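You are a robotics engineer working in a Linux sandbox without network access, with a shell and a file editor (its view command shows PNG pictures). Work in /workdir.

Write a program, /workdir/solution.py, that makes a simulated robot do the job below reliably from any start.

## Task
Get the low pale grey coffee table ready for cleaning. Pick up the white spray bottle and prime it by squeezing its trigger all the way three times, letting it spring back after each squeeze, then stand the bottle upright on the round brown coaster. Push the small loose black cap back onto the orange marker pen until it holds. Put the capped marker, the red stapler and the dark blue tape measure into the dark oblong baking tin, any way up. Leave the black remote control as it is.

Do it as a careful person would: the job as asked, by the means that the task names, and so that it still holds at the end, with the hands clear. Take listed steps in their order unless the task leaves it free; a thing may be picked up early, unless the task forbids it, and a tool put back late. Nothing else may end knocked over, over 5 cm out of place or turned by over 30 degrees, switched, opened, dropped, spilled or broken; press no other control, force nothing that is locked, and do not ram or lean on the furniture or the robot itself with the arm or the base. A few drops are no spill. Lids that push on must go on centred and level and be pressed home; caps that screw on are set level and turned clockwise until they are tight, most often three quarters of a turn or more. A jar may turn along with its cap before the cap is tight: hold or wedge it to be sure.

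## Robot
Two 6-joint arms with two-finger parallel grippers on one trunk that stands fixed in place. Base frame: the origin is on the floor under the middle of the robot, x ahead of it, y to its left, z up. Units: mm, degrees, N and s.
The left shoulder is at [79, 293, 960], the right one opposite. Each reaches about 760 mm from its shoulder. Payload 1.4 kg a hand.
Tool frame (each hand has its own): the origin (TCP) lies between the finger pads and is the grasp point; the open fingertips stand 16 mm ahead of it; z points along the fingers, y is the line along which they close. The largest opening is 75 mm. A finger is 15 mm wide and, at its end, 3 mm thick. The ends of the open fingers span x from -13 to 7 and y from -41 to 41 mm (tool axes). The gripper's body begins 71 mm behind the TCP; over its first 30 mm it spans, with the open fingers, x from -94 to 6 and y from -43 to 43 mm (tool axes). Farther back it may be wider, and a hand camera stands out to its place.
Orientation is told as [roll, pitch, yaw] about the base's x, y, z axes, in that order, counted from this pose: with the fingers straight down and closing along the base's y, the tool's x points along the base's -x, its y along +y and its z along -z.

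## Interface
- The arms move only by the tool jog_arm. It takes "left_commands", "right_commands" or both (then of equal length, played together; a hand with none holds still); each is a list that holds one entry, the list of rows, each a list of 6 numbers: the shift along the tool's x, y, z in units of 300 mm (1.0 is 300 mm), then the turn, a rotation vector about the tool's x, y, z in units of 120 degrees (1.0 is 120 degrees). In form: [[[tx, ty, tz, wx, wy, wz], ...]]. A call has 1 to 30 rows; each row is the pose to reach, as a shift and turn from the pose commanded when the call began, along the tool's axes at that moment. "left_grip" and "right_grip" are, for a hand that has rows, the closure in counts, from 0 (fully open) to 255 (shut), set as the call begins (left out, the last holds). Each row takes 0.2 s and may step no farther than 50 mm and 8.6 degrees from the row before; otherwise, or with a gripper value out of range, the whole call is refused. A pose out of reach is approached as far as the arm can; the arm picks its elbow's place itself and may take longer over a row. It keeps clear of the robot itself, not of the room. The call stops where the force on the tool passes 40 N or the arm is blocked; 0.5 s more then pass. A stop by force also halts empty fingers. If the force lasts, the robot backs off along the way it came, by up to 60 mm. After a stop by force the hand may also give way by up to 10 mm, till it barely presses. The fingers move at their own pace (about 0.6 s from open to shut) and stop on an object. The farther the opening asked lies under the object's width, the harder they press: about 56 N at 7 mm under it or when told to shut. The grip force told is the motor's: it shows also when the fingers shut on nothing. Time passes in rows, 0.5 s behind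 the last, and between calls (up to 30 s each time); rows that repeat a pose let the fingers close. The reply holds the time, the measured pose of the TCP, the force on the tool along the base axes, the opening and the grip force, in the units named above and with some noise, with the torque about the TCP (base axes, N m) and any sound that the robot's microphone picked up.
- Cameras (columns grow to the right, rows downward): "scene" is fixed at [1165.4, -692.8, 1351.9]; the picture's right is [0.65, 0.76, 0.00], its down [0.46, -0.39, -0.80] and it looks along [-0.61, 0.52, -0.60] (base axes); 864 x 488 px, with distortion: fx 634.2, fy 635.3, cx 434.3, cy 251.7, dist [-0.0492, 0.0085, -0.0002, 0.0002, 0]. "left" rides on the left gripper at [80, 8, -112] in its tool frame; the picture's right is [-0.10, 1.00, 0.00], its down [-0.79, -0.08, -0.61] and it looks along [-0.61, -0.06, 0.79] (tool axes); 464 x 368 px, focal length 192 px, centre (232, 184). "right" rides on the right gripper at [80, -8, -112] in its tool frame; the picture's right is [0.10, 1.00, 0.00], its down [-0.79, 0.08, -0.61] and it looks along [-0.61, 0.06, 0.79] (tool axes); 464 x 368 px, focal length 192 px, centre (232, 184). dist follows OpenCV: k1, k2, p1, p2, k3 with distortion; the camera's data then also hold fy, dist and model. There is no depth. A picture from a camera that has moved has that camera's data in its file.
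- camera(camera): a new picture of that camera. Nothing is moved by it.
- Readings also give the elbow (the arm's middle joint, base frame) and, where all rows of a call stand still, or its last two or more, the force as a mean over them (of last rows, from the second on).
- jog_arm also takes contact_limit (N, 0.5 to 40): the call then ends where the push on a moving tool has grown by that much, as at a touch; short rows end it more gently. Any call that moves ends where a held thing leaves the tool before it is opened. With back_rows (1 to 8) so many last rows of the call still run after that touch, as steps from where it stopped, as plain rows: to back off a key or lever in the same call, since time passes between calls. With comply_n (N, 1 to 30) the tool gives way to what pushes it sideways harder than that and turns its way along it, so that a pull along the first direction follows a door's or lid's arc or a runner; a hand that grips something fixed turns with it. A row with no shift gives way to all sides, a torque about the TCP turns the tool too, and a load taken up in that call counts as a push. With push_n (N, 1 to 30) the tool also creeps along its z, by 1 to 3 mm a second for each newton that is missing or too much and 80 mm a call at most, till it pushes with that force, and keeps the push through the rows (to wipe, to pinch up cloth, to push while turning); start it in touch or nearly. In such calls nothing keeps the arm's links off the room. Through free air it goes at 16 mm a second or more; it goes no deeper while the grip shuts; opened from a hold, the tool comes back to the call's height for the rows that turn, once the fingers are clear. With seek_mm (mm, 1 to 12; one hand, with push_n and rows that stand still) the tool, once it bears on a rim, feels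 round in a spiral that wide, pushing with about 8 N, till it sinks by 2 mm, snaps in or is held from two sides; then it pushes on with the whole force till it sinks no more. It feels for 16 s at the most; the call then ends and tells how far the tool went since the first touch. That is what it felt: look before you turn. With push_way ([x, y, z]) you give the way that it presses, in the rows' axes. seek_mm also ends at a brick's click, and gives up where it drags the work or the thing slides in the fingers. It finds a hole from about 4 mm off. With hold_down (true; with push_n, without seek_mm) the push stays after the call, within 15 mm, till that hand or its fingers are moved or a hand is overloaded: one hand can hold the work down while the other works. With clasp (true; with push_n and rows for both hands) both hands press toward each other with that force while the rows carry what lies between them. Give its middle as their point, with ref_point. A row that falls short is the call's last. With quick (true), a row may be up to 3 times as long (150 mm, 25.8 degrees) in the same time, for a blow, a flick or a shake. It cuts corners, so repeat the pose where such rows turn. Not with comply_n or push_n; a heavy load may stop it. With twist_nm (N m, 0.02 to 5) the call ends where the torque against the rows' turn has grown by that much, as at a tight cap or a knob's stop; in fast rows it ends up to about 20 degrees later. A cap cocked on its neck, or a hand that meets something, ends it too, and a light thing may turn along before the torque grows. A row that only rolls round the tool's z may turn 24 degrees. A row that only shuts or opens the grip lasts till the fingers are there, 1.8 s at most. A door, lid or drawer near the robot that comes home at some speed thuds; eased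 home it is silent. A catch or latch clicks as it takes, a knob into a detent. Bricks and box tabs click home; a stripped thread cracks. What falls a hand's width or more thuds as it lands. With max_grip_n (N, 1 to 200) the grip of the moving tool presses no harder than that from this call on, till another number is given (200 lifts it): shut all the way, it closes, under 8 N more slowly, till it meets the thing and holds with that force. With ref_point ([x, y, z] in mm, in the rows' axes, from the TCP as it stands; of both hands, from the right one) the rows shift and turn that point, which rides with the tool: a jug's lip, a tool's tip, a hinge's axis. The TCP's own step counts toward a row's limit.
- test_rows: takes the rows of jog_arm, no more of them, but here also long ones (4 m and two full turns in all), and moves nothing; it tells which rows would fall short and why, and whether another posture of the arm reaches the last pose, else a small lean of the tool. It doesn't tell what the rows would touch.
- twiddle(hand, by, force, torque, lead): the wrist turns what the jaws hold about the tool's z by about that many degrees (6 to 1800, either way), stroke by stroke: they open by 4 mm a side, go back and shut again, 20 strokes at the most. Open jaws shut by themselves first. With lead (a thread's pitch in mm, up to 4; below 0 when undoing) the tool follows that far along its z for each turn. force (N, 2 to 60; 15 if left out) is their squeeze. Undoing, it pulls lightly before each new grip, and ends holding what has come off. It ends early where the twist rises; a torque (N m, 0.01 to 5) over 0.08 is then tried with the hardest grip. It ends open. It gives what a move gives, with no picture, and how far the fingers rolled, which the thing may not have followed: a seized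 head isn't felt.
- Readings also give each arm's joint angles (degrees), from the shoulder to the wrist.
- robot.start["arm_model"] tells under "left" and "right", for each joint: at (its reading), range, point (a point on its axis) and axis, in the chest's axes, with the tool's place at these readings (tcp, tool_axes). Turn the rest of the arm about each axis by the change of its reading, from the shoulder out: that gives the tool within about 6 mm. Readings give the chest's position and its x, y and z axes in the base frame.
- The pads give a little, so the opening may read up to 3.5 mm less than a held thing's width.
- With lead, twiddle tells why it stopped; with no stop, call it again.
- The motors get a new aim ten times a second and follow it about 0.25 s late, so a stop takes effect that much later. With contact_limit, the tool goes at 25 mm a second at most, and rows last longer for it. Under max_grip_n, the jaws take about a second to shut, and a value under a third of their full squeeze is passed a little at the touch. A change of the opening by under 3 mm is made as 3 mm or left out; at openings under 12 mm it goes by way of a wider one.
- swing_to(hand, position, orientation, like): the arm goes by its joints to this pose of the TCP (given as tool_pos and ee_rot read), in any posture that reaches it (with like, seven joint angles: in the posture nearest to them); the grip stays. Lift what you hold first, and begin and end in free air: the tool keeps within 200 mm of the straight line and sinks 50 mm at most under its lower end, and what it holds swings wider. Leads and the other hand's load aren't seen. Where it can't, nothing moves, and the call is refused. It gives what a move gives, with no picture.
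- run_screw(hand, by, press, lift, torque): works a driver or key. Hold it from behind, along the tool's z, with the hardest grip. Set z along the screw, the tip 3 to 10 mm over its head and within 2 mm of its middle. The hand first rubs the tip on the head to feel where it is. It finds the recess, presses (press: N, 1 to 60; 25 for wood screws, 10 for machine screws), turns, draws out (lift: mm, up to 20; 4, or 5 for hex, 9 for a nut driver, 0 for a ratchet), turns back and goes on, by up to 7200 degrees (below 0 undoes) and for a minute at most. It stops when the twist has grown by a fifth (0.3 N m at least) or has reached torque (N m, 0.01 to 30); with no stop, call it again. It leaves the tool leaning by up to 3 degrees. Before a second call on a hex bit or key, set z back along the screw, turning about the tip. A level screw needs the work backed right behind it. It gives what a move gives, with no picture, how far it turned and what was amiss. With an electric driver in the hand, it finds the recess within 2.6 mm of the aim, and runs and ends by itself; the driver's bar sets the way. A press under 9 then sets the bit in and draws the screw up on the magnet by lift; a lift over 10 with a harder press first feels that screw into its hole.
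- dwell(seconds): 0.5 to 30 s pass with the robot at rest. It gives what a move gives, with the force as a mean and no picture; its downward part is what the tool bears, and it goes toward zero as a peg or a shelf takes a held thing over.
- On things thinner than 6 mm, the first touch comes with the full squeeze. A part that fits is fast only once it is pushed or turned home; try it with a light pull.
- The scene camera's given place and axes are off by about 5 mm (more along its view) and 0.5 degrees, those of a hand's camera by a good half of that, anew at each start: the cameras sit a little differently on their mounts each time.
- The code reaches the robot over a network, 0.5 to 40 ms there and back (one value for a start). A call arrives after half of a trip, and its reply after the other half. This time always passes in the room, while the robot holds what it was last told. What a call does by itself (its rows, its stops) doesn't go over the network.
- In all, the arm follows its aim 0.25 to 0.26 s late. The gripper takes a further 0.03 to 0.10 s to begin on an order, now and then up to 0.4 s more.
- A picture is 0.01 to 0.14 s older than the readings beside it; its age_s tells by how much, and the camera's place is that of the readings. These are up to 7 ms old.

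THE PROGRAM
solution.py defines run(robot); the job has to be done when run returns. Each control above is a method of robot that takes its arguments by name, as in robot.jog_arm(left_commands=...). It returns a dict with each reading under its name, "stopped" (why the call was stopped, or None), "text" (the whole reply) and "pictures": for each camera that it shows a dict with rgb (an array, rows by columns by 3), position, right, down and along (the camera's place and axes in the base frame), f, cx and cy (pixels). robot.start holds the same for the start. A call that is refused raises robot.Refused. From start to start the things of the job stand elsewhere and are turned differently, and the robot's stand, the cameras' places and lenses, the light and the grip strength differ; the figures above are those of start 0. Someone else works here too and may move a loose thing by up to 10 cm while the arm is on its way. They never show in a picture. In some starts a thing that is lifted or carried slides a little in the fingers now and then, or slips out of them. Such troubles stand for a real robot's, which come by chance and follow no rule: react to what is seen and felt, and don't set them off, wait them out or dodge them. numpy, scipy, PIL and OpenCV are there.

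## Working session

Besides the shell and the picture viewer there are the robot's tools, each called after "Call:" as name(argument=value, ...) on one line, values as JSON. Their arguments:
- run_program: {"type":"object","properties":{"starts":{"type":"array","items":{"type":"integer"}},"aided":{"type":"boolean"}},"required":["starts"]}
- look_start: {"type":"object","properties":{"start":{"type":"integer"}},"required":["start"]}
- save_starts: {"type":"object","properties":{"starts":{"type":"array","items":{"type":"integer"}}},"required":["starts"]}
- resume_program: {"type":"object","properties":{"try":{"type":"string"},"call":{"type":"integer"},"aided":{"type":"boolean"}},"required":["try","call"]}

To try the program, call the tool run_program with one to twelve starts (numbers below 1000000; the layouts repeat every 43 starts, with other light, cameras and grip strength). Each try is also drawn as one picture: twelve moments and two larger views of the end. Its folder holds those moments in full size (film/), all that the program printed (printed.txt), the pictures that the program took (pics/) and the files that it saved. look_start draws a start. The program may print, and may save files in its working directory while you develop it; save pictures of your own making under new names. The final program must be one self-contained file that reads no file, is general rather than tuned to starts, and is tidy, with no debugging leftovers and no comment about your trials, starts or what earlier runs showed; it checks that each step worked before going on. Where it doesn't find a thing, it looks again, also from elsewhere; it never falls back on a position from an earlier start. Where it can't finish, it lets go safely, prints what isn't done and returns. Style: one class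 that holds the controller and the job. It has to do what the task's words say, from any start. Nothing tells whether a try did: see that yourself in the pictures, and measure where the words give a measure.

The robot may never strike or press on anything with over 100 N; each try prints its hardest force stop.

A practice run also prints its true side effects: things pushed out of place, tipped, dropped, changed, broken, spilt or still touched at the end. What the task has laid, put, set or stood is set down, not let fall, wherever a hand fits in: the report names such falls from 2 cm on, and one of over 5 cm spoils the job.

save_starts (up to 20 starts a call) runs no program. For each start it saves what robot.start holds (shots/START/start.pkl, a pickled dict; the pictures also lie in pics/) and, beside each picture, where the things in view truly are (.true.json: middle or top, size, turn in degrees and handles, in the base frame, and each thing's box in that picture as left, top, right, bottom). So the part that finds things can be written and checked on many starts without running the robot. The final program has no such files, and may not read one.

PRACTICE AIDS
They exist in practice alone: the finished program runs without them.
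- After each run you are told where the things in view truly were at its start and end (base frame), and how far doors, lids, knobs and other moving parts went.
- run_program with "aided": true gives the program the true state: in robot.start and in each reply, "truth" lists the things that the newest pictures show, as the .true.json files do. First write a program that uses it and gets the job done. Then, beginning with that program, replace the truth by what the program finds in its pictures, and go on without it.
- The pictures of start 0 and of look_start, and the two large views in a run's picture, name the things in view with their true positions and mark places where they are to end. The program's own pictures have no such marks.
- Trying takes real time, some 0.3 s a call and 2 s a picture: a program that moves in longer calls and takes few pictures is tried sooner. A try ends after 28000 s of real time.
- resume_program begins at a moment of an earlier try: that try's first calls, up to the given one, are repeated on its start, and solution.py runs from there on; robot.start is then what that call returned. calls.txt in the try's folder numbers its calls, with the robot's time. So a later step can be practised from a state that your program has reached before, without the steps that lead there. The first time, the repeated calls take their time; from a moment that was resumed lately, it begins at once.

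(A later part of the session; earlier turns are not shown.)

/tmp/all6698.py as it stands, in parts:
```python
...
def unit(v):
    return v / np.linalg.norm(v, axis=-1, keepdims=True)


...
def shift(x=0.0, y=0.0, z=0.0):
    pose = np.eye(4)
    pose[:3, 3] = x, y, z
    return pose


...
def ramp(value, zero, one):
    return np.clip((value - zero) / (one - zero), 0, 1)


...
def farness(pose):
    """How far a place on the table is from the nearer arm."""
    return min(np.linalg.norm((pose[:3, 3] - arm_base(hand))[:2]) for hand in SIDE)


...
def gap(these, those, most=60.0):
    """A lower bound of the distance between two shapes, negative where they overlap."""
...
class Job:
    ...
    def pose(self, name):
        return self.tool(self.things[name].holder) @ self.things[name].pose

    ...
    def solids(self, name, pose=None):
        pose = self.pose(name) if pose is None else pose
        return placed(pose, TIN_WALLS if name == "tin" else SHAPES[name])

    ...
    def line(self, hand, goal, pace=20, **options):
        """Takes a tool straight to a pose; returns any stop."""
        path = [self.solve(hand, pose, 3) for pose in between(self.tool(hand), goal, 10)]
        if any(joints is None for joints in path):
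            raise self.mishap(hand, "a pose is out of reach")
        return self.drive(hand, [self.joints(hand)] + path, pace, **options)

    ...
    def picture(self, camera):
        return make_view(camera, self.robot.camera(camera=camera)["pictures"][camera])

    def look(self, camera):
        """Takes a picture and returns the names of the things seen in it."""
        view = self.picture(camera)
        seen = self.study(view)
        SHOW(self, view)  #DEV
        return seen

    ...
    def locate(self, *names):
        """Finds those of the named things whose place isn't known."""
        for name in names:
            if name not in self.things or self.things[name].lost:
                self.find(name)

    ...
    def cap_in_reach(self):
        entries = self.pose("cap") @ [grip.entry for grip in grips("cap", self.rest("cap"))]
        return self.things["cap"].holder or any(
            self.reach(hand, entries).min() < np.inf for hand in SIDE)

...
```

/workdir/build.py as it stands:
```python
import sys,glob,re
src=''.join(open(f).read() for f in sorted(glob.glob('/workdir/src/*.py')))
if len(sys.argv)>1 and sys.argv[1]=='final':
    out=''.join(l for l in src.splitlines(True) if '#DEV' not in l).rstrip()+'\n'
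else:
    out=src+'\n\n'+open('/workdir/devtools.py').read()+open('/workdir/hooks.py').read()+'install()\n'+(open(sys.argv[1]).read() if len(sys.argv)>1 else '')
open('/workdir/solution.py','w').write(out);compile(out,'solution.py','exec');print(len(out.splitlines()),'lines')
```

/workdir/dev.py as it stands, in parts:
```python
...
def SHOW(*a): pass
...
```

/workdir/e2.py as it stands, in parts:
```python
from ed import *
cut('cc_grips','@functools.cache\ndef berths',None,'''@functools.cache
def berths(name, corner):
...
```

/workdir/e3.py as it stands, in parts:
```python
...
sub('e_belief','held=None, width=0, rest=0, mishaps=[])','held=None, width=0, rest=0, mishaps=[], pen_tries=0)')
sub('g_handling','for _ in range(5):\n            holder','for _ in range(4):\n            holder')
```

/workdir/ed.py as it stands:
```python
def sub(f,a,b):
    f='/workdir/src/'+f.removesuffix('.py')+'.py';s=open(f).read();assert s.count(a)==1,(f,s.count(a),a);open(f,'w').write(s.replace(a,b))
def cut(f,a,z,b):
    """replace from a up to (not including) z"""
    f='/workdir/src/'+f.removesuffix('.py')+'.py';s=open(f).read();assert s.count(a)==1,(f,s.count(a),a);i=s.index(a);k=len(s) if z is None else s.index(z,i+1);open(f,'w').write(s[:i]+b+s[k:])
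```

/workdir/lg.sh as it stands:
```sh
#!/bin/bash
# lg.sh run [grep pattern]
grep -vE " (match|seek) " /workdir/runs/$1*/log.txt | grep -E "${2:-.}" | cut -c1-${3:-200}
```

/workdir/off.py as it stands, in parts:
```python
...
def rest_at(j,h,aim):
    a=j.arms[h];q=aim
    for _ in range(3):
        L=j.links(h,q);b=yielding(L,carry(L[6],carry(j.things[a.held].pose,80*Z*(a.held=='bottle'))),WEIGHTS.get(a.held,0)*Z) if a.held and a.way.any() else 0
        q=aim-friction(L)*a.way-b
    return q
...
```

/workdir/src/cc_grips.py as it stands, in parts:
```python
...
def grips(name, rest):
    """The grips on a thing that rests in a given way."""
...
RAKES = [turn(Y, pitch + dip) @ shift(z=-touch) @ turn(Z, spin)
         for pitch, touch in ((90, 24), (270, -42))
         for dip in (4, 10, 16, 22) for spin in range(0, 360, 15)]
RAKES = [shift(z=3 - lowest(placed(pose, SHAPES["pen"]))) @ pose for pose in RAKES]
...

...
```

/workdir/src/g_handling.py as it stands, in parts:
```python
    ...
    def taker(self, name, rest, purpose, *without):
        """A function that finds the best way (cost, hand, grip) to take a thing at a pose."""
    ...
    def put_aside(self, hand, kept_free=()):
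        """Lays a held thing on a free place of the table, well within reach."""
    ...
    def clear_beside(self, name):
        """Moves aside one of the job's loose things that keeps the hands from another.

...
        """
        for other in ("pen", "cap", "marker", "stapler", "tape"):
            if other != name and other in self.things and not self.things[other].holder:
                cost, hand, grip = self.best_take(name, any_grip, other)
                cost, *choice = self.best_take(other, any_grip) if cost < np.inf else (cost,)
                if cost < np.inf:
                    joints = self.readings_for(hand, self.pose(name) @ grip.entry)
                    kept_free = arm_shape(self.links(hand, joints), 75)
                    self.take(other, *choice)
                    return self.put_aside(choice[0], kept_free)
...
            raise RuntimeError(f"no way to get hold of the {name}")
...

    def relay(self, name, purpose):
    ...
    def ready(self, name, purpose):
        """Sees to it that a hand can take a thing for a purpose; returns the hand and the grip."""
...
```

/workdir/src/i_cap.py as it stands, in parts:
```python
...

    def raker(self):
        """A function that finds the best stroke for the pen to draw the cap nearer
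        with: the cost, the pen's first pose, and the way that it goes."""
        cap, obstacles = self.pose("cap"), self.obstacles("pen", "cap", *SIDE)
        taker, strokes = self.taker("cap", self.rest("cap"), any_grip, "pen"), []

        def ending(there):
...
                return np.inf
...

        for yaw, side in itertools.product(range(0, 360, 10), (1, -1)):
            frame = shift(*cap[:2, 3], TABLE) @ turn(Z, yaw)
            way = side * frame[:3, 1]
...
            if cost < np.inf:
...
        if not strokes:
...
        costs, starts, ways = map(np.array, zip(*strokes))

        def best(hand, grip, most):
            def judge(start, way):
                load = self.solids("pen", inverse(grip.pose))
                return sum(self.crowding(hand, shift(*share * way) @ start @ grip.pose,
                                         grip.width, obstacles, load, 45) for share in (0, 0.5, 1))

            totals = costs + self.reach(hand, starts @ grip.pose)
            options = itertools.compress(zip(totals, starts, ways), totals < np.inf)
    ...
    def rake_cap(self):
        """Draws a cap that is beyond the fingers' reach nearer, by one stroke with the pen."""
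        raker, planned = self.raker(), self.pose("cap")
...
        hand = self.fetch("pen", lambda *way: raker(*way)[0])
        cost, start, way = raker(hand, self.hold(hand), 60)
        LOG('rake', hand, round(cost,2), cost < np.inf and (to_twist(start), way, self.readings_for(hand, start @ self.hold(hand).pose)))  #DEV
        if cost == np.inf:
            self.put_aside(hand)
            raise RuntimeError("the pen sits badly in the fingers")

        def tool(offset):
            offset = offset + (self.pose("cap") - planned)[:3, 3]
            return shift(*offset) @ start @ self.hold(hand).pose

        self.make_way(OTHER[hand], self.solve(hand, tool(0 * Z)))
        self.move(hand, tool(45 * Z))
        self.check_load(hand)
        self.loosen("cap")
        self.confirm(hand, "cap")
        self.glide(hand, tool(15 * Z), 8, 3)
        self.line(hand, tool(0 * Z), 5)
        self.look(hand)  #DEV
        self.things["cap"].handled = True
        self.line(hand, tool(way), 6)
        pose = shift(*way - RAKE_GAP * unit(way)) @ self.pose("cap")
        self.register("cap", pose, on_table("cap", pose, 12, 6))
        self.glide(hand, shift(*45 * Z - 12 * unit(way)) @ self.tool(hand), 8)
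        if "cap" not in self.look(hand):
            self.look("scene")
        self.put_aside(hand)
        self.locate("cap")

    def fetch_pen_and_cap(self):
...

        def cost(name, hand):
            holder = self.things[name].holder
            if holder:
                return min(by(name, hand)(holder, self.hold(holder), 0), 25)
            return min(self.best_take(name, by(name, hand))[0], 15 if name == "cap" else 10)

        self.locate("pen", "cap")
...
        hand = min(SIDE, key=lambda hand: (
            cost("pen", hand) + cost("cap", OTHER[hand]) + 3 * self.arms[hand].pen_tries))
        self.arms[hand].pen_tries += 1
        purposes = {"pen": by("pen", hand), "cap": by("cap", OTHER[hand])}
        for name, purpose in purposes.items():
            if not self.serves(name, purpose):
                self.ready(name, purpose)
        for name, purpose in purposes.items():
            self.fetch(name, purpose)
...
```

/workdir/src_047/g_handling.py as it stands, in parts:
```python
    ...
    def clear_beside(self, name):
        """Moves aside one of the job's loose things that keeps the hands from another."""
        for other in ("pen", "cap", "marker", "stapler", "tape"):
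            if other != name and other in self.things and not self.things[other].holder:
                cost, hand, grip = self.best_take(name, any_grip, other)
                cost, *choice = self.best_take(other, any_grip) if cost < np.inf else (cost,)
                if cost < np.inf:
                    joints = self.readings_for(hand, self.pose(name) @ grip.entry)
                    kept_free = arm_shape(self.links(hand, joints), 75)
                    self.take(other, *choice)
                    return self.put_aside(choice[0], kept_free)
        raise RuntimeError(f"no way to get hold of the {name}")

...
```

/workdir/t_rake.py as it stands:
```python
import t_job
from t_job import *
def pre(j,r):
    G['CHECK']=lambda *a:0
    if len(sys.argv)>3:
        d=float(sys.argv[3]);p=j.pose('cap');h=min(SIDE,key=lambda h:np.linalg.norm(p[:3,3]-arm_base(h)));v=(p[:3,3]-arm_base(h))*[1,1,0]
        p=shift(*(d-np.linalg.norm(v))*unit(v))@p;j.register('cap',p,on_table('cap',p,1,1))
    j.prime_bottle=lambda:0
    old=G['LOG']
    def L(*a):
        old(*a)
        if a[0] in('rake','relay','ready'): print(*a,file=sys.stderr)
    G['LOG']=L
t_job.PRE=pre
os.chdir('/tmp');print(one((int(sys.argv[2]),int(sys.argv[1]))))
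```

```bash
cd /workdir && cat > e1.py <<'E'
from ed import *
cut('i_cap','    def cap_in_reach(self):','    def raker(self):','')
cut('i_cap','        def ending(there):','        for yaw, side in','''        def ending(there):
            """A place where the cap can be taken is best; one that is nearer will do."""
            gain, room = farness(cap) - farness(there), gap(self.solids("cap", there), obstacles)
            if gain < 8 or room < 15:
                return np.inf
            return min(taker(there, 10)[0], 12 if room > 35 else np.inf) + 3 * ramp(gain, 55, 8)

''')
sub('i_cap','for run in (30, 55, 85))','for run in (30, 55, 85, 115))')
sub('i_cap','''            cost, run = min((ending(shift(*run * way) @ cap), run) for run in (30, 55, 85, 115))
            if cost < np.inf:
                start = shift(*-RAKE_GAP * way) @ frame
                strokes += [(cost, start @ pose, (RAKE_GAP - 14 + run) * way) for pose in RAKES]
        if not strokes:
            raise RuntimeError("no way to draw the cap nearer")
        costs, starts, ways = map(np.array, zip(*strokes))
''','''            cost, run = min((ending(shift(*run * way) @ cap), run) for run in range(30, 121, 22))
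            if cost < np.inf:
                start = shift(*-(RAKE_GAP + 14) * way) @ frame
                strokes += [(cost, start @ pose, (RAKE_GAP + run) * way) for pose in RAKES]
        if not strokes:
            raise RuntimeError("no way to get hold of the cap")
        costs, starts, ways = map(np.array, zip(*strokes))
''')
sub('cc_grips','RAKE_GAP = 28  # how far behind the cap\'s middle a stroke begins','RAKE_GAP = 14  # between pen and cap as a stroke begins')
sub('i_cap','shift(*way - (RAKE_GAP - 14) * unit(way))','shift(*way - RAKE_GAP * unit(way))')
sub('i_cap','''        raker, planned = self.raker(), self.pose("cap")
''','''        raker, planned = self.raker(), self.pose("cap")
        if not any(raker(hand, grip, 5)[0] < np.inf
                   for hand in SIDE for grip in grips("pen", 0) if grip.cost < 1):
            raise RuntimeError("no way to get hold of the cap")
''')
sub('i_cap','''        if "cap" not in self.look(hand):
            self.look("scene")
        self.locate("cap")
''','''        if "cap" not in self.look(hand):
            self.look("scene")
        self.put_aside(hand)
        self.locate("cap")
''')
cut('i_cap','''        for _ in range(3):
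            if not self.cap_in_reach():''','        hand = min(SIDE, key','''        if not any(arm.held for arm in self.arms.values()):
            self.ready("cap", any_grip)
''')
sub('g_handling','''        raise RuntimeError(f"no way to get hold of the {name}")
''','''        if name != "cap":
            raise RuntimeError(f"no way to get hold of the {name}")
        return self.rake_cap()
''')
sub('g_handling','''        """Moves aside one of the job's loose things that keeps the hands from another."""''','''        """Moves aside one of the job's loose things that keeps the hands from another.

        If none does, a cap may still be raked in.
        """''')
E
python e1.py; for p in "3 32 630:4 32 640" "5 32 650:6 13 640" "7 3 635:8 32 660"; do IFS=: read a b <<<"$p"; (OMP_NUM_THREADS=1 timeout 180 python t_rake.py $a > /tmp/a1 2>&1 & OMP_NUM_THREADS=1 timeout 180 python t_rake.py $b > /tmp/a2 2>&1; wait; echo "== $a"; uniq /tmp/a1 | (head -12; tail -1); echo "== $b"; uniq /tmp/a2| (head -12; tail -1)); done
```

```text
== 3 32 630
ready bottle 0.0
ready cap inf
ready pen 6.3
rake left 3.49 (array([  77.92,  -24.57, -107.45,  623.37,   64.02,  484.44]), array([-22.92, 129.99,   0.  ]), array([-11.43, 112.83,  35.16, -12.9 ,  12.28, -57.58]))
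ready cap 1.15
ready pen 1.85
ready cap 1.15
ready pen 1.85
ready cap 1.15
relay marker 11.29
ready marker 5.86
ready stapler 8.11
== 4 32 640
ready bottle 0.06
ready cap inf
ready pen 7.49
rake left 3.91 (array([  77.92,  -24.57, -107.45,  632.85,   60.82,  484.44]), array([-22.92, 129.99,   0.  ]), array([-13.95, 112.39,  39.79, -19.77,   8.14, -54.69]))
ready cap 1.37
ready pen 1.86
ready cap 1.37
ready pen 1.86
ready cap 1.37
relay marker 13.35
ready marker 7.85
ready stapler 7.79
== 5 32 650
ready bottle 0.03
ready cap inf
ready stapler 9.19
ready tape 4.15
ready cap inf
32  71s botR staL tapR Not done: cap the pen; put the marker in the tin ['no way to get hold of the cap@ready>relay>clear_beside>rake_cap', 'the pen has no cap on@<lambda>>stow'] 
== 6 13 640
ready bottle 0.06
ready cap inf
ready pen 15.79
rake left 13.0 (array([-75.77,  16.8 ,  55.34, 653.66,  79.45, 478.54]), array([-62.02, -22.57,  -0.  ]), array([-21.95, 116.38,  32.85, -16.74,   4.79,  68.41]))
ready cap 7.2
ready pen 2.73
ready cap inf
relay cap 3.36
ready cap 0.54
ready pen 2.73
ready cap 0.54
relay marker 3.94
== 7 3 635
ready bottle 0.03
ready cap inf
ready pen inf
relay pen 19.89
ready pen 17.04
rake left 15.57 (array([ 64.53,  76.91, -14.63, 641.74,  67.69, 468.96]), array([-33.71, -28.28,  -0.  ]), array([-26.1 , 112.  ,  40.37, -13.3 ,  -1.06,  39.85]))
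ready cap inf
ready stapler inf
relay stapler 7.82
ready stapler 5.15
ready tape 3.12
ready cap inf
== 8 32 660
ready bottle 0.01
ready cap inf
ready stapler inf
relay stapler 6.86
ready stapler 3.95
ready tape 4.71
ready cap inf
32  75s botR staL staR tapR Not done: cap the pen; put the marker in the tin ['no way to get hold of the cap@ready>relay>clear_beside>rake_cap', 'the pen has no cap on@<lambda>>stow'] 
```

```bash
cd /workdir && python - <<'E'
from ed import *
sub('i_cap','        self.look(hand)  #DEV\n','        SHOW(self, self.picture(hand), "rake")  #DEV\n')
sub('i_cap','''        self.line(hand, tool(way), 6)
''','''        self.line(hand, tool(way), 6)
        SHOW(self, self.picture(hand), "raked")  #DEV
''')
E
python build.py
```

```text
2617 lines
```

Call:
run_program(starts=[32,75,118,161])

```text
start 32: the program ran to its end; ended at 552 s after 513 calls; force stops 0; side effects: none; picture: runs/049_start32/film.png
truly, at the start (base frame, mm): spray bottle middle [379.0, -64.0, 587.0], turned 115.0 degrees; spray bottle trigger middle [394.0, -98.0, 677.0], turned to -0.0 degrees (shut 0.0, open 20.0); coaster middle [258.0, 73.0, 455.0], turned -70.0 degrees; marker pen middle [535.0, 151.0, 459.0], turned -72.0 degrees; loaf tin middle [592.0, -20.0, 487.0], turned 180.0 degrees; stapler middle [459.0, 355.0, 468.0], turned -119.0 degrees; tape measure middle [520.0, -269.0, 485.0], turned 110.0 degrees; stapler arm middle [459.0, 354.0, 493.0], turned to -0.0 degrees (shut 0.0, open 9.0); coffee table middle [467.0, -150.0, 225.0], turned 180.0 degrees; remote control middle [277.0, 300.0, 461.0], turned -120.0 degrees; marker cap middle [652.0, 100.0, 467.0], turned 180.0 degrees
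truly, at the end (base frame, mm): spray bottle middle [258.0, 75.0, 593.0], turned -42.0 degrees; spray bottle trigger middle [230.0, 100.0, 683.0], turned to -0.0 degrees (shut 0.0, open 20.0); coaster middle [258.0, 73.0, 455.0], turned -70.0 degrees; marker pen middle [608.0, 4.0, 463.0], turned -88.0 degrees; loaf tin middle [592.0, -20.0, 487.0], turned 180.0 degrees; stapler middle [612.0, -47.0, 472.0], turned -180.0 degrees; tape measure middle [519.0, -14.0, 489.0], turned -91.0 degrees; remote control middle [277.0, 300.0, 461.0], turned -120.0 degrees
truly, parts that move: spray bottle trigger turns from 0 (shut) to 20 (open) degrees: -0 at the start, -0 to 20 on the way, -0 at the end; stapler arm turns from 0 (shut) to 9 (open) degrees: -0 at the start, -0 to -0 on the way, -0 at the end
Mishaps: the pen doesn't show in front of the cap
The job is done.

start 75: the program ran to its end; ended at 446 s after 391 calls; force stops 0; side effects: none; picture: runs/049_start75/film.png
truly, at the start (base frame, mm): spray bottle middle [379.0, -64.0, 587.0], turned 115.0 degrees; spray bottle trigger middle [394.0, -98.0, 677.0], turned to -0.0 degrees (shut 0.0, open 20.0); coaster middle [258.0, 73.0, 455.0], turned -70.0 degrees; marker pen middle [535.0, 151.0, 459.0], turned -72.0 degrees; loaf tin middle [592.0, -20.0, 487.0], turned 180.0 degrees; stapler middle [459.0, 355.0, 468.0], turned -119.0 degrees; tape measure middle [520.0, -269.0, 485.0], turned 110.0 degrees; coffee table middle [467.0, -150.0, 225.0], turned 180.0 degrees; remote control middle [277.0, 300.0, 461.0], turned -120.0 degrees; stapler arm middle [459.0, 354.0, 493.0], turned to -0.0 degrees (shut 0.0, open 9.0); marker cap middle [652.0, 100.0, 467.0], turned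 180.0 degrees
truly, at the end (base frame, mm): spray bottle middle [262.0, 76.0, 593.0], turned -53.0 degrees; spray bottle trigger middle [240.0, 105.0, 683.0], turned to -0.0 degrees (shut 0.0, open 20.0); coaster middle [258.0, 73.0, 455.0], turned -70.0 degrees; marker pen middle [613.0, 0.0, 463.0], turned -87.0 degrees; loaf tin middle [592.0, -20.0, 487.0], turned 180.0 degrees; stapler middle [622.0, -43.0, 472.0], turned -179.0 degrees; tape measure middle [520.0, -9.0, 489.0], turned -90.0 degrees; remote control middle [277.0, 300.0, 461.0], turned -120.0 degrees
truly, parts that move: spray bottle trigger turns from 0 (shut) to 20 (open) degrees: -0 at the start, -0 to 20 on the way, -0 at the end; stapler arm turns from 0 (shut) to 9 (open) degrees: -0 at the start, -0 to -0 on the way, -0 at the end
Mishaps: the arm can't follow its path
The job is done.

start 118: the program ran to its end; ended at 440 s after 368 calls; force stops 0; side effects: stapler was let fall 2 cm into its place; picture: runs/049_start118/film.png
truly, at the start (base frame, mm): spray bottle middle [379.0, -64.0, 587.0], turned 115.0 degrees; spray bottle trigger middle [394.0, -98.0, 677.0], turned to -0.0 degrees (shut 0.0, open 20.0); coaster middle [258.0, 73.0, 455.0], turned -70.0 degrees; marker pen middle [535.0, 151.0, 459.0], turned -72.0 degrees; loaf tin middle [592.0, -20.0, 487.0], turned 180.0 degrees; stapler middle [459.0, 355.0, 468.0], turned -119.0 degrees; tape measure middle [520.0, -269.0, 485.0], turned 110.0 degrees; stapler arm middle [459.0, 354.0, 493.0], turned to -0.0 degrees (shut 0.0, open 9.0); coffee table middle [467.0, -150.0, 225.0], turned 180.0 degrees; remote control middle [277.0, 300.0, 461.0], turned -120.0 degrees; marker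 cap middle [652.0, 100.0, 467.0], turned 180.0 degrees
truly, at the end (base frame, mm): spray bottle middle [266.0, 76.0, 593.0], turned -42.0 degrees; spray bottle trigger middle [239.0, 101.0, 683.0], turned to -0.0 degrees (shut 0.0, open 20.0); coaster middle [258.0, 73.0, 455.0], turned -70.0 degrees; marker pen middle [611.0, 0.0, 463.0], turned 93.0 degrees; loaf tin middle [592.0, -20.0, 487.0], turned -180.0 degrees; stapler middle [622.0, -44.0, 472.0], turned -178.0 degrees; tape measure middle [521.0, -10.0, 489.0], turned -92.0 degrees; remote control middle [277.0, 300.0, 461.0], turned -120.0 degrees
truly, parts that move: spray bottle trigger turns from 0 (shut) to 20 (open) degrees: -0 at the start, -0 to 20 on the way, -0 at the end; stapler arm turns from 0 (shut) to 9 (open) degrees: -0 at the start, -0 to -0 on the way, -0 at the end
Mishaps: the pen has been moved
The job is done.

start 161: the program ran to its end; ended at 427 s after 387 calls; force stops 0; side effects: none; picture: runs/049_start161/film.png
truly, at the start (base frame, mm): spray bottle middle [379.0, -64.0, 587.0], turned 115.0 degrees; spray bottle trigger middle [394.0, -98.0, 677.0], turned to -0.0 degrees (shut 0.0, open 20.0); coaster middle [258.0, 73.0, 455.0], turned -70.0 degrees; marker pen middle [535.0, 151.0, 459.0], turned -72.0 degrees; loaf tin middle [592.0, -20.0, 487.0], turned 180.0 degrees; stapler middle [459.0, 355.0, 468.0], turned -119.0 degrees; tape measure middle [520.0, -269.0, 485.0], turned 110.0 degrees; stapler arm middle [459.0, 354.0, 493.0], turned to -0.0 degrees (shut 0.0, open 9.0); coffee table middle [467.0, -150.0, 225.0], turned 180.0 degrees; remote control middle [277.0, 300.0, 461.0], turned -120.0 degrees; marker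 cap middle [652.0, 100.0, 467.0], turned 180.0 degrees
truly, at the end (base frame, mm): spray bottle middle [259.0, 73.0, 593.0], turned -42.0 degrees; spray bottle trigger middle [231.0, 97.0, 683.0], turned to -0.0 degrees (shut 0.0, open 20.0); coaster middle [258.0, 73.0, 455.0], turned -70.0 degrees; marker pen middle [611.0, 3.0, 463.0], turned -87.0 degrees; loaf tin middle [592.0, -20.0, 487.0], turned 180.0 degrees; stapler middle [617.0, -44.0, 472.0], turned -179.0 degrees; tape measure middle [519.0, -10.0, 489.0], turned -90.0 degrees; remote control middle [277.0, 300.0, 461.0], turned -120.0 degrees
truly, parts that move: spray bottle trigger turns from 0 (shut) to 20 (open) degrees: -0 at the start, -0 to 20 on the way, -0 at the end; stapler arm turns from 0 (shut) to 9 (open) degrees: -0 at the start, -0 to -0 on the way, -0 at the end
Mishaps: the tape slipped from the fingers
The job is done.
```

```bash
cd /workdir && ./lg.sh 049 "TROUBLE|rake|take|relay|ready|lay |fall short|width|PIC.*XX" 230; cat ovs.py
```

```text
/workdir/runs/049_start118/log.txt:  36.1 ready bottle 1.57
/workdir/runs/049_start118/log.txt:  73.8 take bottle right off [-0.43 -0.09 -0.17  0.99  1.82  1.35] grip [  -0. -150.   -0.    0.    0.  254.]
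/workdir/runs/049_start118/log.txt:  75.2 width 23.9 25 50.2
/workdir/runs/049_start118/log.txt: 133.8 lay bottle right off [-0.7  -0.05 -0.47  0.57  3.75 -0.87]
/workdir/runs/049_start118/log.txt: 138.7 ready cap inf
/workdir/runs/049_start118/log.txt: 138.7 ready pen 6.08
/workdir/runs/049_start118/log.txt: 157.6 TROUBLE the pen has been moved [('cap_pen', 2373), ('fetch_pen_and_cap', 2159), ('ready', 1886), ('relay', 1867), ('clear_beside', 1856), ('rake_cap', 2100), ('fetch', 1909), ('take', 1782
/workdir/runs/049_start118/log.txt: 157.6 ready cap inf
/workdir/runs/049_start118/log.txt: 157.6 ready pen 8.89
/workdir/runs/049_start118/log.txt: 173.8 take pen left off [ 0.18  0.21 -0.12  0.49 -1.85  0.01] grip [-167.    0.  -67.  -11.    0.   20.]
/workdir/runs/049_start118/log.txt: 174.9 width 13.0 13.6 50.1
/workdir/runs/049_start118/log.txt: 176.9 rake left 4.5 (array([  84.42,  -26.62, -104.2 ,  610.39,   66.36,  478.54]), array([-22.92, 129.99,   0.  ]), array([-17.31, 114.46,  36.57, -19.13,   8.86, -59.92]))
/workdir/runs/049_start118/log.txt: 215.8 lay pen left off [-0.03 -0.17 -0.2  -0.84  3.6   1.21]
/workdir/runs/049_start118/log.txt: 220.3 ready cap 1.47
/workdir/runs/049_start118/log.txt: 220.3 ready pen 1.85
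/workdir/runs/049_start118/log.txt: 220.3 ready cap 1.47
/workdir/runs/049_start118/log.txt: 220.3 ready pen 1.85
/workdir/runs/049_start118/log.txt: 237.5 take pen right off [ 0.15  0.11 -0.07  0.74  0.11  1.12] grip [  0.  90.   0. -11.   0. -35.]
/workdir/runs/049_start118/log.txt: 238.9 width 13.0 13.6 50.1
/workdir/runs/049_start118/log.txt: 240.8 ready cap 1.4
/workdir/runs/049_start118/log.txt: 252.6 take cap left off [ 0.14 -0.09  0.06 -1.24 -1.15 -0.52] grip [  0. 128.   0.   0.   0.  10.]
/workdir/runs/049_start118/log.txt: 253.7 width 12.2 14 49.8
/workdir/runs/049_start118/log.txt: 302.6 relay marker 11.23
/workdir/runs/049_start118/log.txt: 324.4 lay marker right off [-0.05 -0.16  0.13 -2.38 -0.57  0.39]
/workdir/runs/049_start118/log.txt: 328.9 ready marker 6.15
/workdir/runs/049_start118/log.txt: 339.1 take marker right off [-0.03  0.16 -0.    1.67  0.9   0.33] grip [  0.  44.   0. -11.   0. -40.]
/workdir/runs/049_start118/log.txt: 340.2 width 13.0 13.6 49.8
/workdir/runs/049_start118/log.txt: 353.9 lay marker right off [-0.47 -0.75  0.15 -1.76  1.82  2.85]
/workdir/runs/049_start118/log.txt: 359.2 ready stapler 9.58
/workdir/runs/049_start118/log.txt: 374.6 take stapler left off [ 0.32 -0.09  0.12 -0.53 -0.98  0.12] grip [-162.    0.   79.   32.   -0.   46.]
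/workdir/runs/049_start118/log.txt: 375.8 width 35.1 35.5 49.6
/workdir/runs/049_start118/log.txt: 389.3 lay stapler left off [  0.54  -1.56  -0.86 -18.78 -11.74   1.06]
/workdir/runs/049_start118/log.txt: 394.2 ready tape 4.12
/workdir/runs/049_start118/log.txt: 410.6 take tape right off [-0.23  0.12  0.18  0.49  1.69 -0.96] grip [-166.    0.   70.    0.    0.   55.]
/workdir/runs/049_start118/log.txt: 411.8 width 31.7 31 50.2
/workdir/runs/049_start118/log.txt: 429.6 lay tape right off [ 0.09 -0.76  0.02 -6.41 -8.02 -1.77]
/workdir/runs/049_start161/log.txt:  34.6 ready bottle 1.65
/workdir/runs/049_start161/log.txt:  80.2 take bottle right off [-0.4   0.15 -0.36  0.11 -0.15  1.35] grip [  -0. -150.   -0.    0.    0.  254.]
/workdir/runs/049_start161/log.txt:  81.3 width 23.8 25 50.0
/workdir/runs/049_start161/log.txt: 137.9 lay bottle right off [-0.06 -0.25  0.   -0.69  0.57 -0.63]
/workdir/runs/049_start161/log.txt: 142.6 ready cap inf
/workdir/runs/049_start161/log.txt: 142.6 ready pen 6.23
/workdir/runs/049_start161/log.txt: 164.5 take pen left off [ 0.14 -0.01 -0.01 -0.82 -1.27  0.64] grip [-170.    0.  -59.  -10.    0.   20.]
/workdir/runs/049_start161/log.txt: 165.8 width 13.3 13.6 50.2
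/workdir/runs/049_start161/log.txt: 168.0 rake left 2.63 (array([  77.92,  -24.57, -107.45,  614.2 ,   69.78,  484.44]), array([-22.92, 129.99,   0.  ]), array([-18.18, 110.52,  41.34, -18.9 ,   4.95, -63.94]))
/workdir/runs/049_start161/log.txt: 196.1 lay pen left off [ 0.11 -0.31 -0.54 -0.19 -0.06  1.19]
/workdir/runs/049_start161/log.txt: 200.2 ready cap 1.47
/workdir/runs/049_start161/log.txt: 200.2 ready pen 1.85
/workdir/runs/049_start161/log.txt: 200.2 ready cap 1.47
/workdir/runs/049_start161/log.txt: 200.2 ready pen 1.85
/workdir/runs/049_start161/log.txt: 215.0 take pen right off [ 0.3  -0.29  0.17  0.57 -0.4   1.29] grip [  0.  90.   0. -11.   0. -35.]
/workdir/runs/049_start161/log.txt: 216.1 width 12.9 13.6 50.5
/workdir/runs/049_start161/log.txt: 218.0 ready cap 1.44
/workdir/runs/049_start161/log.txt: 229.8 take cap left off [-0.06 -0.14  0.15 -0.68 -1.18  0.26] grip [  0. 128.   0.   0.   0.  10.]
/workdir/runs/049_start161/log.txt: 230.9 width 12.5 14 50.1
/workdir/runs/049_start161/log.txt: 284.8 relay marker 12.06
/workdir/runs/049_start161/log.txt: 303.4 lay marker right off [ 0.03 -0.38  0.09 -1.97  0.35  1.2 ]
/workdir/runs/049_start161/log.txt: 307.8 ready marker 6.5
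/workdir/runs/049_start161/log.txt: 318.0 take marker right off [-0.12  0.19  0.18  1.54  0.84 -0.76] grip [  0.  44.   0. -11.   0. -40.]
/workdir/runs/049_start161/log.txt: 319.4 width 12.9 13.6 49.7
/workdir/runs/049_start161/log.txt: 331.4 lay marker right off [-0.26 -0.53  0.33 -0.23  0.69  3.05]
/workdir/runs/049_start161/log.txt: 336.1 ready stapler 9.74
/workdir/runs/049_start161/log.txt: 350.6 take stapler left off [ 0.4   0.11 -0.21 -0.38 -1.62 -0.2 ] grip [-166.    0.   70.   31.   -0.   47.]
/workdir/runs/049_start161/log.txt: 351.7 width 35.1 35.5 49.7
/workdir/runs/049_start161/log.txt: 364.4 lay stapler left off [ 0.6  -0.92 -0.37 -2.75 -3.75  2.89]
/workdir/runs/049_start161/log.txt: 369.0 ready tape 4.3
/workdir/runs/049_start161/log.txt: 384.9 take tape right off [ 0.07  0.1   0.07  0.27  0.66 -0.29] grip [-166.    0.   70.    0.    0.   55.]
/workdir/runs/049_start161/log.txt: 386.0 width 32.0 31 50.1
/workdir/runs/049_start161/log.txt: 388.6 TROUBLE the tape slipped from the fingers [('<lambda>', 2533), ('stow', 2456), ('fetch', 1909), ('take', 1783), ('glide', 1253), ('line', 1247), ('drive', 1233), ('send', 1211), ('check_ho
/workdir/runs/049_start161/log.txt: 390.3 ready tape 4.32
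/workdir/runs/049_start161/log.txt: 400.8 take tape right off [ 0.27  0.15 -0.09  0.58 -0.62 -0.11] grip [  0. 134.   0.   0.   0.  55.]
/workdir/runs/049_start161/log.txt: 401.9 width 32.0 31 49.6
/workdir/runs/049_start161/log.txt: 417.4 lay tape right off [-0.22 -0.47  0.21 -8.28 -4.66 -4.36]
/workdir/runs/049_start32/log.txt:  35.1 ready bottle 1.63
/workdir/runs/049_start32/log.txt:  72.0 take bottle right off [ 0.08 -0.03  0.02  0.12 -0.84 -2.27] grip [  -0. -150.   -0.    0.    0.  254.]
/workdir/runs/049_start32/log.txt:  73.1 width 23.9 25 50.0
/workdir/runs/049_start32/log.txt: 132.3 lay bottle right off [-0.09  0.46  0.26 -0.02  1.55 -0.41]
/workdir/runs/049_start32/log.txt: 137.0 ready cap inf
/workdir/runs/049_start32/log.txt: 137.0 ready pen 6.29
/workdir/runs/049_start32/log.txt: 157.6 take pen left off [ 0.01  0.1   0.09  1.24  0.36 -0.3 ] grip [-170.    0.  -59.  -10.    0.   20.]
/workdir/runs/049_start32/log.txt: 158.8 width 12.8 13.6 49.2
/workdir/runs/049_start32/log.txt: 160.7 rake left 3.14 (array([  77.92,  -24.57, -107.45,  619.58,   64.87,  484.44]), array([-22.92, 129.99,   0.  ]), array([-17.86, 112.09,  38.27, -17.52,   5.86, -62.8 ]))
/workdir/runs/049_start32/log.txt: 191.9 lay pen left off [-0.06 -0.11  0.2   1.33 -1.25  0.66]
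/workdir/runs/049_start32/log.txt: 196.3 ready cap 1.41
/workdir/runs/049_start32/log.txt: 196.3 ready pen 0.96
/workdir/runs/049_start32/log.txt: 196.3 ready cap 1.41
/workdir/runs/049_start32/log.txt: 196.3 ready pen 0.96
/workdir/runs/049_start32/log.txt: 212.2 take pen right off [-0.09 -0.23  0.01 -0.77 -0.99  2.03] grip [ -90.    0. -156.  -12.    0.  -46.]
/workdir/runs/049_start32/log.txt: 213.3 width 13.0 13.6 50.0
/workdir/runs/049_start32/log.txt: 215.3 ready cap 1.38
/workdir/runs/049_start32/log.txt: 227.2 take cap left off [ 0.11  0.19  0.21 -0.73 -1.04  0.51] grip [  0. 128.   0.   0.   0.  10.]
/workdir/runs/049_start32/log.txt: 228.5 width 12.2 14 50.4
/workdir/runs/049_start32/log.txt: 249.2 TROUBLE the pen doesn't show in front of the cap [('cap_pen', 2377), ('line_up', 2287)]
/workdir/runs/049_start32/log.txt: 251.1 relay cap 2.45
/workdir/runs/049_start32/log.txt: 262.6 lay cap left off [ 0.24 -0.71 -0.47 -2.97 -1.32  3.11]
/workdir/runs/049_start32/log.txt: 267.0 ready cap 0.22
/workdir/runs/049_start32/log.txt: 267.0 ready cap 0.22
/workdir/runs/049_start32/log.txt: 277.3 take cap left off [ 0.06 -0.31  0.13 -2.37  0.01 -0.62] grip [ 21. 159.  -4.   0.   0.  10.]
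/workdir/runs/049_start32/log.txt: 278.6 width 13.8 14 50.1
/workdir/runs/049_start32/log.txt: 407.6 relay marker 11.78
/workdir/runs/049_start32/log.txt: 427.4 lay marker right off [ 0.27  0.5   0.23  0.64  0.08 -0.13]
/workdir/runs/049_start32/log.txt: 431.9 ready marker 6.39
/workdir/runs/049_start32/log.txt: 444.9 take marker right off [-0.25 -0.06  0.04  0.39  1.32  0.18] grip [  0.  44.   0. -11.   0. -40.]
/workdir/runs/049_start32/log.txt: 446.2 width 12.7 13.6 50.0
/workdir/runs/049_start32/log.txt: 467.3 lay marker right off [-0.36 -0.53  0.19 -1.29  1.22  2.09]
/workdir/runs/049_start32/log.txt: 471.7 ready stapler 9.56
/workdir/runs/049_start32/log.txt: 487.0 take stapler left off [-0.04 -0.    0.04  0.9  -0.71 -0.86] grip [-162.    0.   79.   32.   -0.   46.]
/workdir/runs/049_start32/log.txt: 488.2 width 35.2 35.5 49.8
/workdir/runs/049_start32/log.txt: 501.9 lay stapler left off [ 0.59 -0.57 -0.41 -1.68 -3.44  2.77]
/workdir/runs/049_start32/log.txt: 506.5 ready tape 4.31
/workdir/runs/049_start32/log.txt: 523.1 take tape right off [-0.22  0.11  0.04  1.42 -0.26  0.24] grip [-166.    0.   70.    0.    0.   55.]
/workdir/runs/049_start32/log.txt: 524.2 width 31.8 31 50.3
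/workdir/runs/049_start32/log.txt: 542.2 lay tape right off [ 0.47 -0.37 -0.42 -2.17 -4.35  1.67]
/workdir/runs/049_start75/log.txt:  34.9 ready bottle 1.6
/workdir/runs/049_start75/log.txt:  70.9 take bottle right off [ 0.05  0.1  -0.18  0.42 -0.33  0.41] grip [  -0. -150.   -0.    0.    0.  254.]
/workdir/runs/049_start75/log.txt:  72.0 width 24.1 25 50.1
/workdir/runs/049_start75/log.txt:  81.6 right hand would fall short: row 1, 2 (row 1: joint 4 at its end (1 is at the shoulder); short by 4.0 mm and 3.0 degrees; another posture of the arm reaches the last pose)
/workdir/runs/049_start75/log.txt:  81.6 TROUBLE the arm can't follow its path [('prime_bottle', 2022), ('move', 1346), ('drive', 1233), ('send', 1201)]
/workdir/runs/049_start75/log.txt:  83.8 right hand would fall short: row 2, 3, 4, 5, 6, 7, 8 (row 2: joint 4 at its end (1 is at the shoulder); short by 12.0 mm and 5.0 degrees; another posture of the arm reaches the last pose)
/workdir/runs/049_start75/log.txt:  83.8 TROUBLE the arm can't follow its path [('prime_bottle', 2022), ('move', 1346), ('drive', 1233), ('send', 1201)]
/workdir/runs/049_start75/log.txt: 117.2 left hand would fall short: row 3, 4 (row 3: the arm would meet the other arm; short by 4.0 mm and 0.0 degrees; no clear posture reaches the last pose from here; it does with the tool turne
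/workdir/runs/049_start75/log.txt: 117.2 TROUBLE the arm can't follow its path [('prime_bottle', 2029), ('squeeze', 1998), ('glide', 1253), ('line', 1247), ('drive', 1233), ('send', 1201)]
/workdir/runs/049_start75/log.txt: 165.3 lay bottle right off [-0.19  0.17 -0.35  1.58  2.49  0.16]
/workdir/runs/049_start75/log.txt: 170.1 ready cap inf
/workdir/runs/049_start75/log.txt: 170.1 ready pen 5.71
/workdir/runs/049_start75/log.txt: 190.8 take pen left off [ 0.06  0.1  -0.1   0.08 -0.74  0.5 ] grip [-167.    0.  -67.  -11.    0.   20.]
/workdir/runs/049_start75/log.txt: 192.0 width 12.9 13.6 49.7
/workdir/runs/049_start75/log.txt: 193.9 rake left 4.27 (array([  84.42,  -26.62, -104.2 ,  619.46,   66.47,  478.54]), array([-22.92, 129.99,   0.  ]), array([-17.03, 113.87,  37.68, -19.79,   9.55, -60.12]))
/workdir/runs/049_start75/log.txt: 222.2 lay pen left off [-0.2  -0.26 -0.   -0.57  1.95  1.97]
/workdir/runs/049_start75/log.txt: 226.6 ready cap 1.32
/workdir/runs/049_start75/log.txt: 226.6 ready pen 0.9
/workdir/runs/049_start75/log.txt: 226.6 ready cap 1.32
/workdir/runs/049_start75/log.txt: 226.6 ready pen 0.9
/workdir/runs/049_start75/log.txt: 240.7 take pen right off [ 0.06 -0.17  0.11 -0.57 -3.29  3.14] grip [ -90.    0. -156.  -12.    0.  -46.]
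/workdir/runs/049_start75/log.txt: 242.0 width 12.9 13.6 49.7
/workdir/runs/049_start75/log.txt: 243.9 ready cap 1.31
/workdir/runs/049_start75/log.txt: 258.5 take cap left off [-0.03 -0.03 -0.11  0.5   1.05 -0.19] grip [  0. 128.   0.   0.   0.  10.]
/workdir/runs/049_start75/log.txt: 259.6 width 12.2 14 49.5
/workdir/runs/049_start75/log.txt: 310.7 relay marker 13.15
/workdir/runs/049_start75/log.txt: 330.1 lay marker right off [ 0.34  0.98  0.36  0.95  1.25 -0.34]
/workdir/runs/049_start75/log.txt: 334.5 ready marker 6.74
/workdir/runs/049_start75/log.txt: 347.3 take marker right off [ 0.02  0.2  -0.    0.5   0.2   0.35] grip [  0.  44.   0. -11.   0. -40.]
/workdir/runs/049_start75/log.txt: 348.4 width 12.9 13.6 50.3
/workdir/runs/049_start75/log.txt: 361.7 lay marker right off [-0.04 -0.61  0.01 -0.52 -1.37  3.39]
/workdir/runs/049_start75/log.txt: 366.9 ready stapler 9.62
/workdir/runs/049_start75/log.txt: 383.8 take stapler left off [ 0.14 -0.03  0.28  1.42 -0.22  0.24] grip [-162.    0.   79.   32.   -0.   46.]
/workdir/runs/049_start75/log.txt: 385.0 width 35.1 35.5 50.1
/workdir/runs/049_start75/log.txt: 398.5 lay stapler left off [ 0.38 -1.32 -0.68 -6.   -4.43  3.48]
/workdir/runs/049_start75/log.txt: 402.9 ready tape 4.36
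/workdir/runs/049_start75/log.txt: 418.1 take tape right off [ 0.48  0.26 -0.13  1.15 -1.59  0.29] grip [  0. 134.   0.   0.   0.  55.]
/workdir/runs/049_start75/log.txt: 419.2 width 32.2 31 50.3
/workdir/runs/049_start75/log.txt: 436.2 lay tape right off [-0.13 -0.39 -0.1  -6.02 -3.13 -1.56]
import sys,glob,cv2,numpy as np
# usage: ovs.py run ids... [-k scale] [-c cols]
a=sys.argv[1:];k=0.6;c=3
if '-k' in a: i=a.index('-k');k=float(a[i+1]);del a[i:i+2]
if '-c' in a: i=a.index('-c');c=int(a[i+1]);del a[i:i+2]
d=glob.glob(f'runs/{a[0]}*')[0] if not a[0].startswith('/') else a[0]
ids=[]
for s in a[1:]:
    if '-' in s: x,y=s.split('-');ids+=range(int(x),int(y)+1)
    else: ids.append(int(s))
ims=[cv2.imread(f'{d}/ov/{i:03d}.jpg') for i in ids];ims=[i for i in ims if i is not None]
W,H=int(928*k),int(600*k);c=min(c,len(ims));S=np.zeros((H*((len(ims)+c-1)//c),W*c,3),np.uint8)
for n,im in enumerate(ims):
    im=cv2.resize(im,None,fx=k,fy=k,interpolation=cv2.INTER_AREA)[:H,:W];S[n//c*H:n//c*H+im.shape[0],n%c*W:n%c*W+im.shape[1]]=im
cv2.imwrite('v/o.jpg',S,[1,88])
```

```bash
cd /workdir && grep -A22 " rake left" runs/049_start161/log.txt | cut -c1-150 | grep -v "match.*None" | head -30; awk '$1>168 && $1<200' runs/049_start161/log.txt | grep "PIC\|cap\|glide"; n=$(awk '$1>168 && $2=="PIC"{print $3; exit}' runs/049_start161/log.txt); python ovs.py 049_start161 $n-$((n+5)) -k 0.6 -c 3; cp v/o.jpg v/o1.jpg; awk '$1>376 && $1<395' runs/049_start118/log.txt | grep -v "match.*None" | cut -c1-140;  n=$(awk '$1>376 && $2=="PIC"{print $3; exit}' runs/049_start118/log.txt); python ovs.py 049_start118 $n-$((n+3)) -k 0.7 -c 2; cat src/j_tin.py
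```

```text
 168.0 rake left 2.63 (array([  77.92,  -24.57, -107.45,  614.2 ,   69.78,  484.44]), array([-22.92, 129.99,   0.  ]), array([-18.18, 110.52,  41.34, 
 171.9 match scene tin (0.94, 0.98, 0.2)
 171.9 match scene bottle (1.0, 0.24, 0.1)
 171.9 match scene stapler (0.9, 1.0, 0.0)
 171.9 match scene pen (0.66, 0.57, 0.3)
 171.9 match scene tape (1.0, 1.0, 0.0)
 171.9 match scene remote (0.87, 1.0, 0.0)
 171.9 match scene cap (1.0, 1.0, 0.0)
 171.9 match scene bottle (1.0, 0.24, 0.1)
 171.9 match scene pen (0.68, 0.57, 0.3)
 171.9 nib 0.1 0.35
 171.9 match left pen (1.0, 0.36, 1.2)
 171.9 match left cap (1.0, 1.0, 2.4)
 171.9 match scene cap (1.0, 1.0, 0.0)
 171.9 match left cap (1.0, 1.0, 2.4)
 171.9 PIC 43 scene
 171.9 PIC 44 left
 171.9 match left cap (1.0, 1.0, 0.1)
 171.9 PIC 45 left
 174.1 glide left 1.8 0.4
 175.6 PIC 46 left
 181.6 PIC 47 left
 183.7 glide left 2.6 0.3
 183.7 match left cap (1.0, 1.0, 0.5)
 183.7 PIC 48 left
 192.6 match scene cap (1.0, 1.0, 0.1)
 192.6 match left cap None
 192.6 match left cap None
 192.6 PIC 49 scene
 192.6 PIC 50 left
 194.2 glide left 1.5 0.4
 377.9 glide left 2.3 0.2
 377.9 match left stapler (0.82, 0.83, 0.2)
 377.9 PIC 74 left
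 383.2 match scene tin (0.96, 0.63, 0.1)
 383.2 match scene coaster (1.0, 0.23, 0.0)
 383.2 match scene bottle (0.98, 1.0, 0.0)
 383.2 match scene stapler (0.75, 0.79, 0.5)
 383.2 match scene tape (0.99, 1.0, 0.0)
 383.2 match scene remote (0.73, 1.0, 0.0)
 383.2 match scene coaster (1.0, 0.23, 0.0)
 383.2 match left stapler (0.64, 0.47, 2.5)
 383.2 PIC 75 scene
 383.2 PIC 76 left
 385.8 glide left 4.6 0.6
 386.9 glide left 2.4 0.5
 389.3 STOP out of reach ['left hand out of reach, approached as far as the arm can: row 9 (row 9: joint 2 at its end (1 is at the shoulder)
 389.3 lay stapler left off [  0.54  -1.56  -0.86 -18.78 -11.74   1.06]
 394.2 glide left 7.3 1.0
 394.2 PIC 77 left
 394.2 CHECKPOINT puttape call 330
 394.2 corners [[inf], [inf], [5.8], [5.8]]
 394.2 ready tape 4.12
    # The tin.

    def packer(self, name, corner):
        """A function that finds the cost and the pose of laying a thing in the tin."""
        costs, poses = berths(name, self.rest(name), corner)
        poses, obstacles = self.pose("tin") @ poses, self.obstacles(name, *SIDE)
        free = [i for i, pose in enumerate(poses) if gap(self.solids(name, pose), obstacles, 1) > 0]
        costs, poses = costs[free], poses[free]
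        return lambda hand, grip, most: self.lays(hand, grip, name, costs, poses, most, "tin")

    def packing_cost(self, name, corner):
        """What it costs to get a thing into its slot, if need be with a change of grip."""
        def purpose(*way):
            return packer(*way)[0]

        packer, rest = self.packer(name, corner), self.rest(name)
        ways = [(grip.cost + purpose(hand, grip, 0), hand, grip) for hand in SIDE
                for grip in grips(name, rest) if grip.opening == min(grip.width + 28, 75)]
        easiest = cheapest(ways, lambda *way: purpose(*way, 20) - purpose(*way, 0), 24, 3)[0]
        if name not in self.things or easiest == np.inf:
            return easiest
        holder = self.things[name].holder
        direct = (purpose(holder, self.hold(holder), 20) if holder
                  else self.taker(name, rest, purpose)(self.pose(name), 0)[0])
        return np.clip(direct, easiest, easiest + 3)

    def choose_corner(self, name):
        """The mirror image of the slots that suits the hands; None if a thing can't go there."""
        names = [other for other in SLOTS if other not in self.packed]
        corners = list(itertools.product((1, -1), repeat=2))
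        costs = np.array([[self.packing_cost(other, corner) for other in names]
                          for corner in corners])
        LOG('corners', np.round(costs,1).tolist())  #DEV
        best = np.minimum(costs, 30).sum(axis=1).argmin()
        return corners[best] if costs[best, names.index(name)] < np.inf else None

    def is_over_tin(self, name):
        x, y = (inverse(self.pose("tin")) @ self.pose(name))[:2, 3]
        return abs(x) < 112 and abs(y) < 54

    def stow(self, name):
        if name in self.packed:
            return
        if name == "marker" and "pen" in self.things:
            raise RuntimeError("the pen has no cap on")
        self.locate("tin")
        try:
            self.locate(name)
        except RuntimeError:
            # What fell over the tin and shows nowhere else lies in it.
            if name not in self.things or not self.is_over_tin(name):
                raise
        if self.things[name].holder or not self.is_over_tin(name):
            in_vain = f"no good way to hold the {name}" in self.troubles
            corner = None if in_vain else self.choose_corner(name)
            packer = self.packer(name, corner)
            hand = self.fetch(name, lambda *way: packer(*way)[0])
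            cost, pose = self.packer(name, corner)(hand, self.hold(hand), 60)
            if cost == np.inf:
                raise RuntimeError("the tin is out of reach")
            self.lay(hand, inverse(self.pose("tin")) @ pose, "tin")
            self.look(hand)
        if not self.is_over_tin(name):
            raise RuntimeError(f"the {name} isn't in the tin")
        self.packed[name] = inverse(self.pose("tin")) @ self.pose(name)
        del self.things[name]
```

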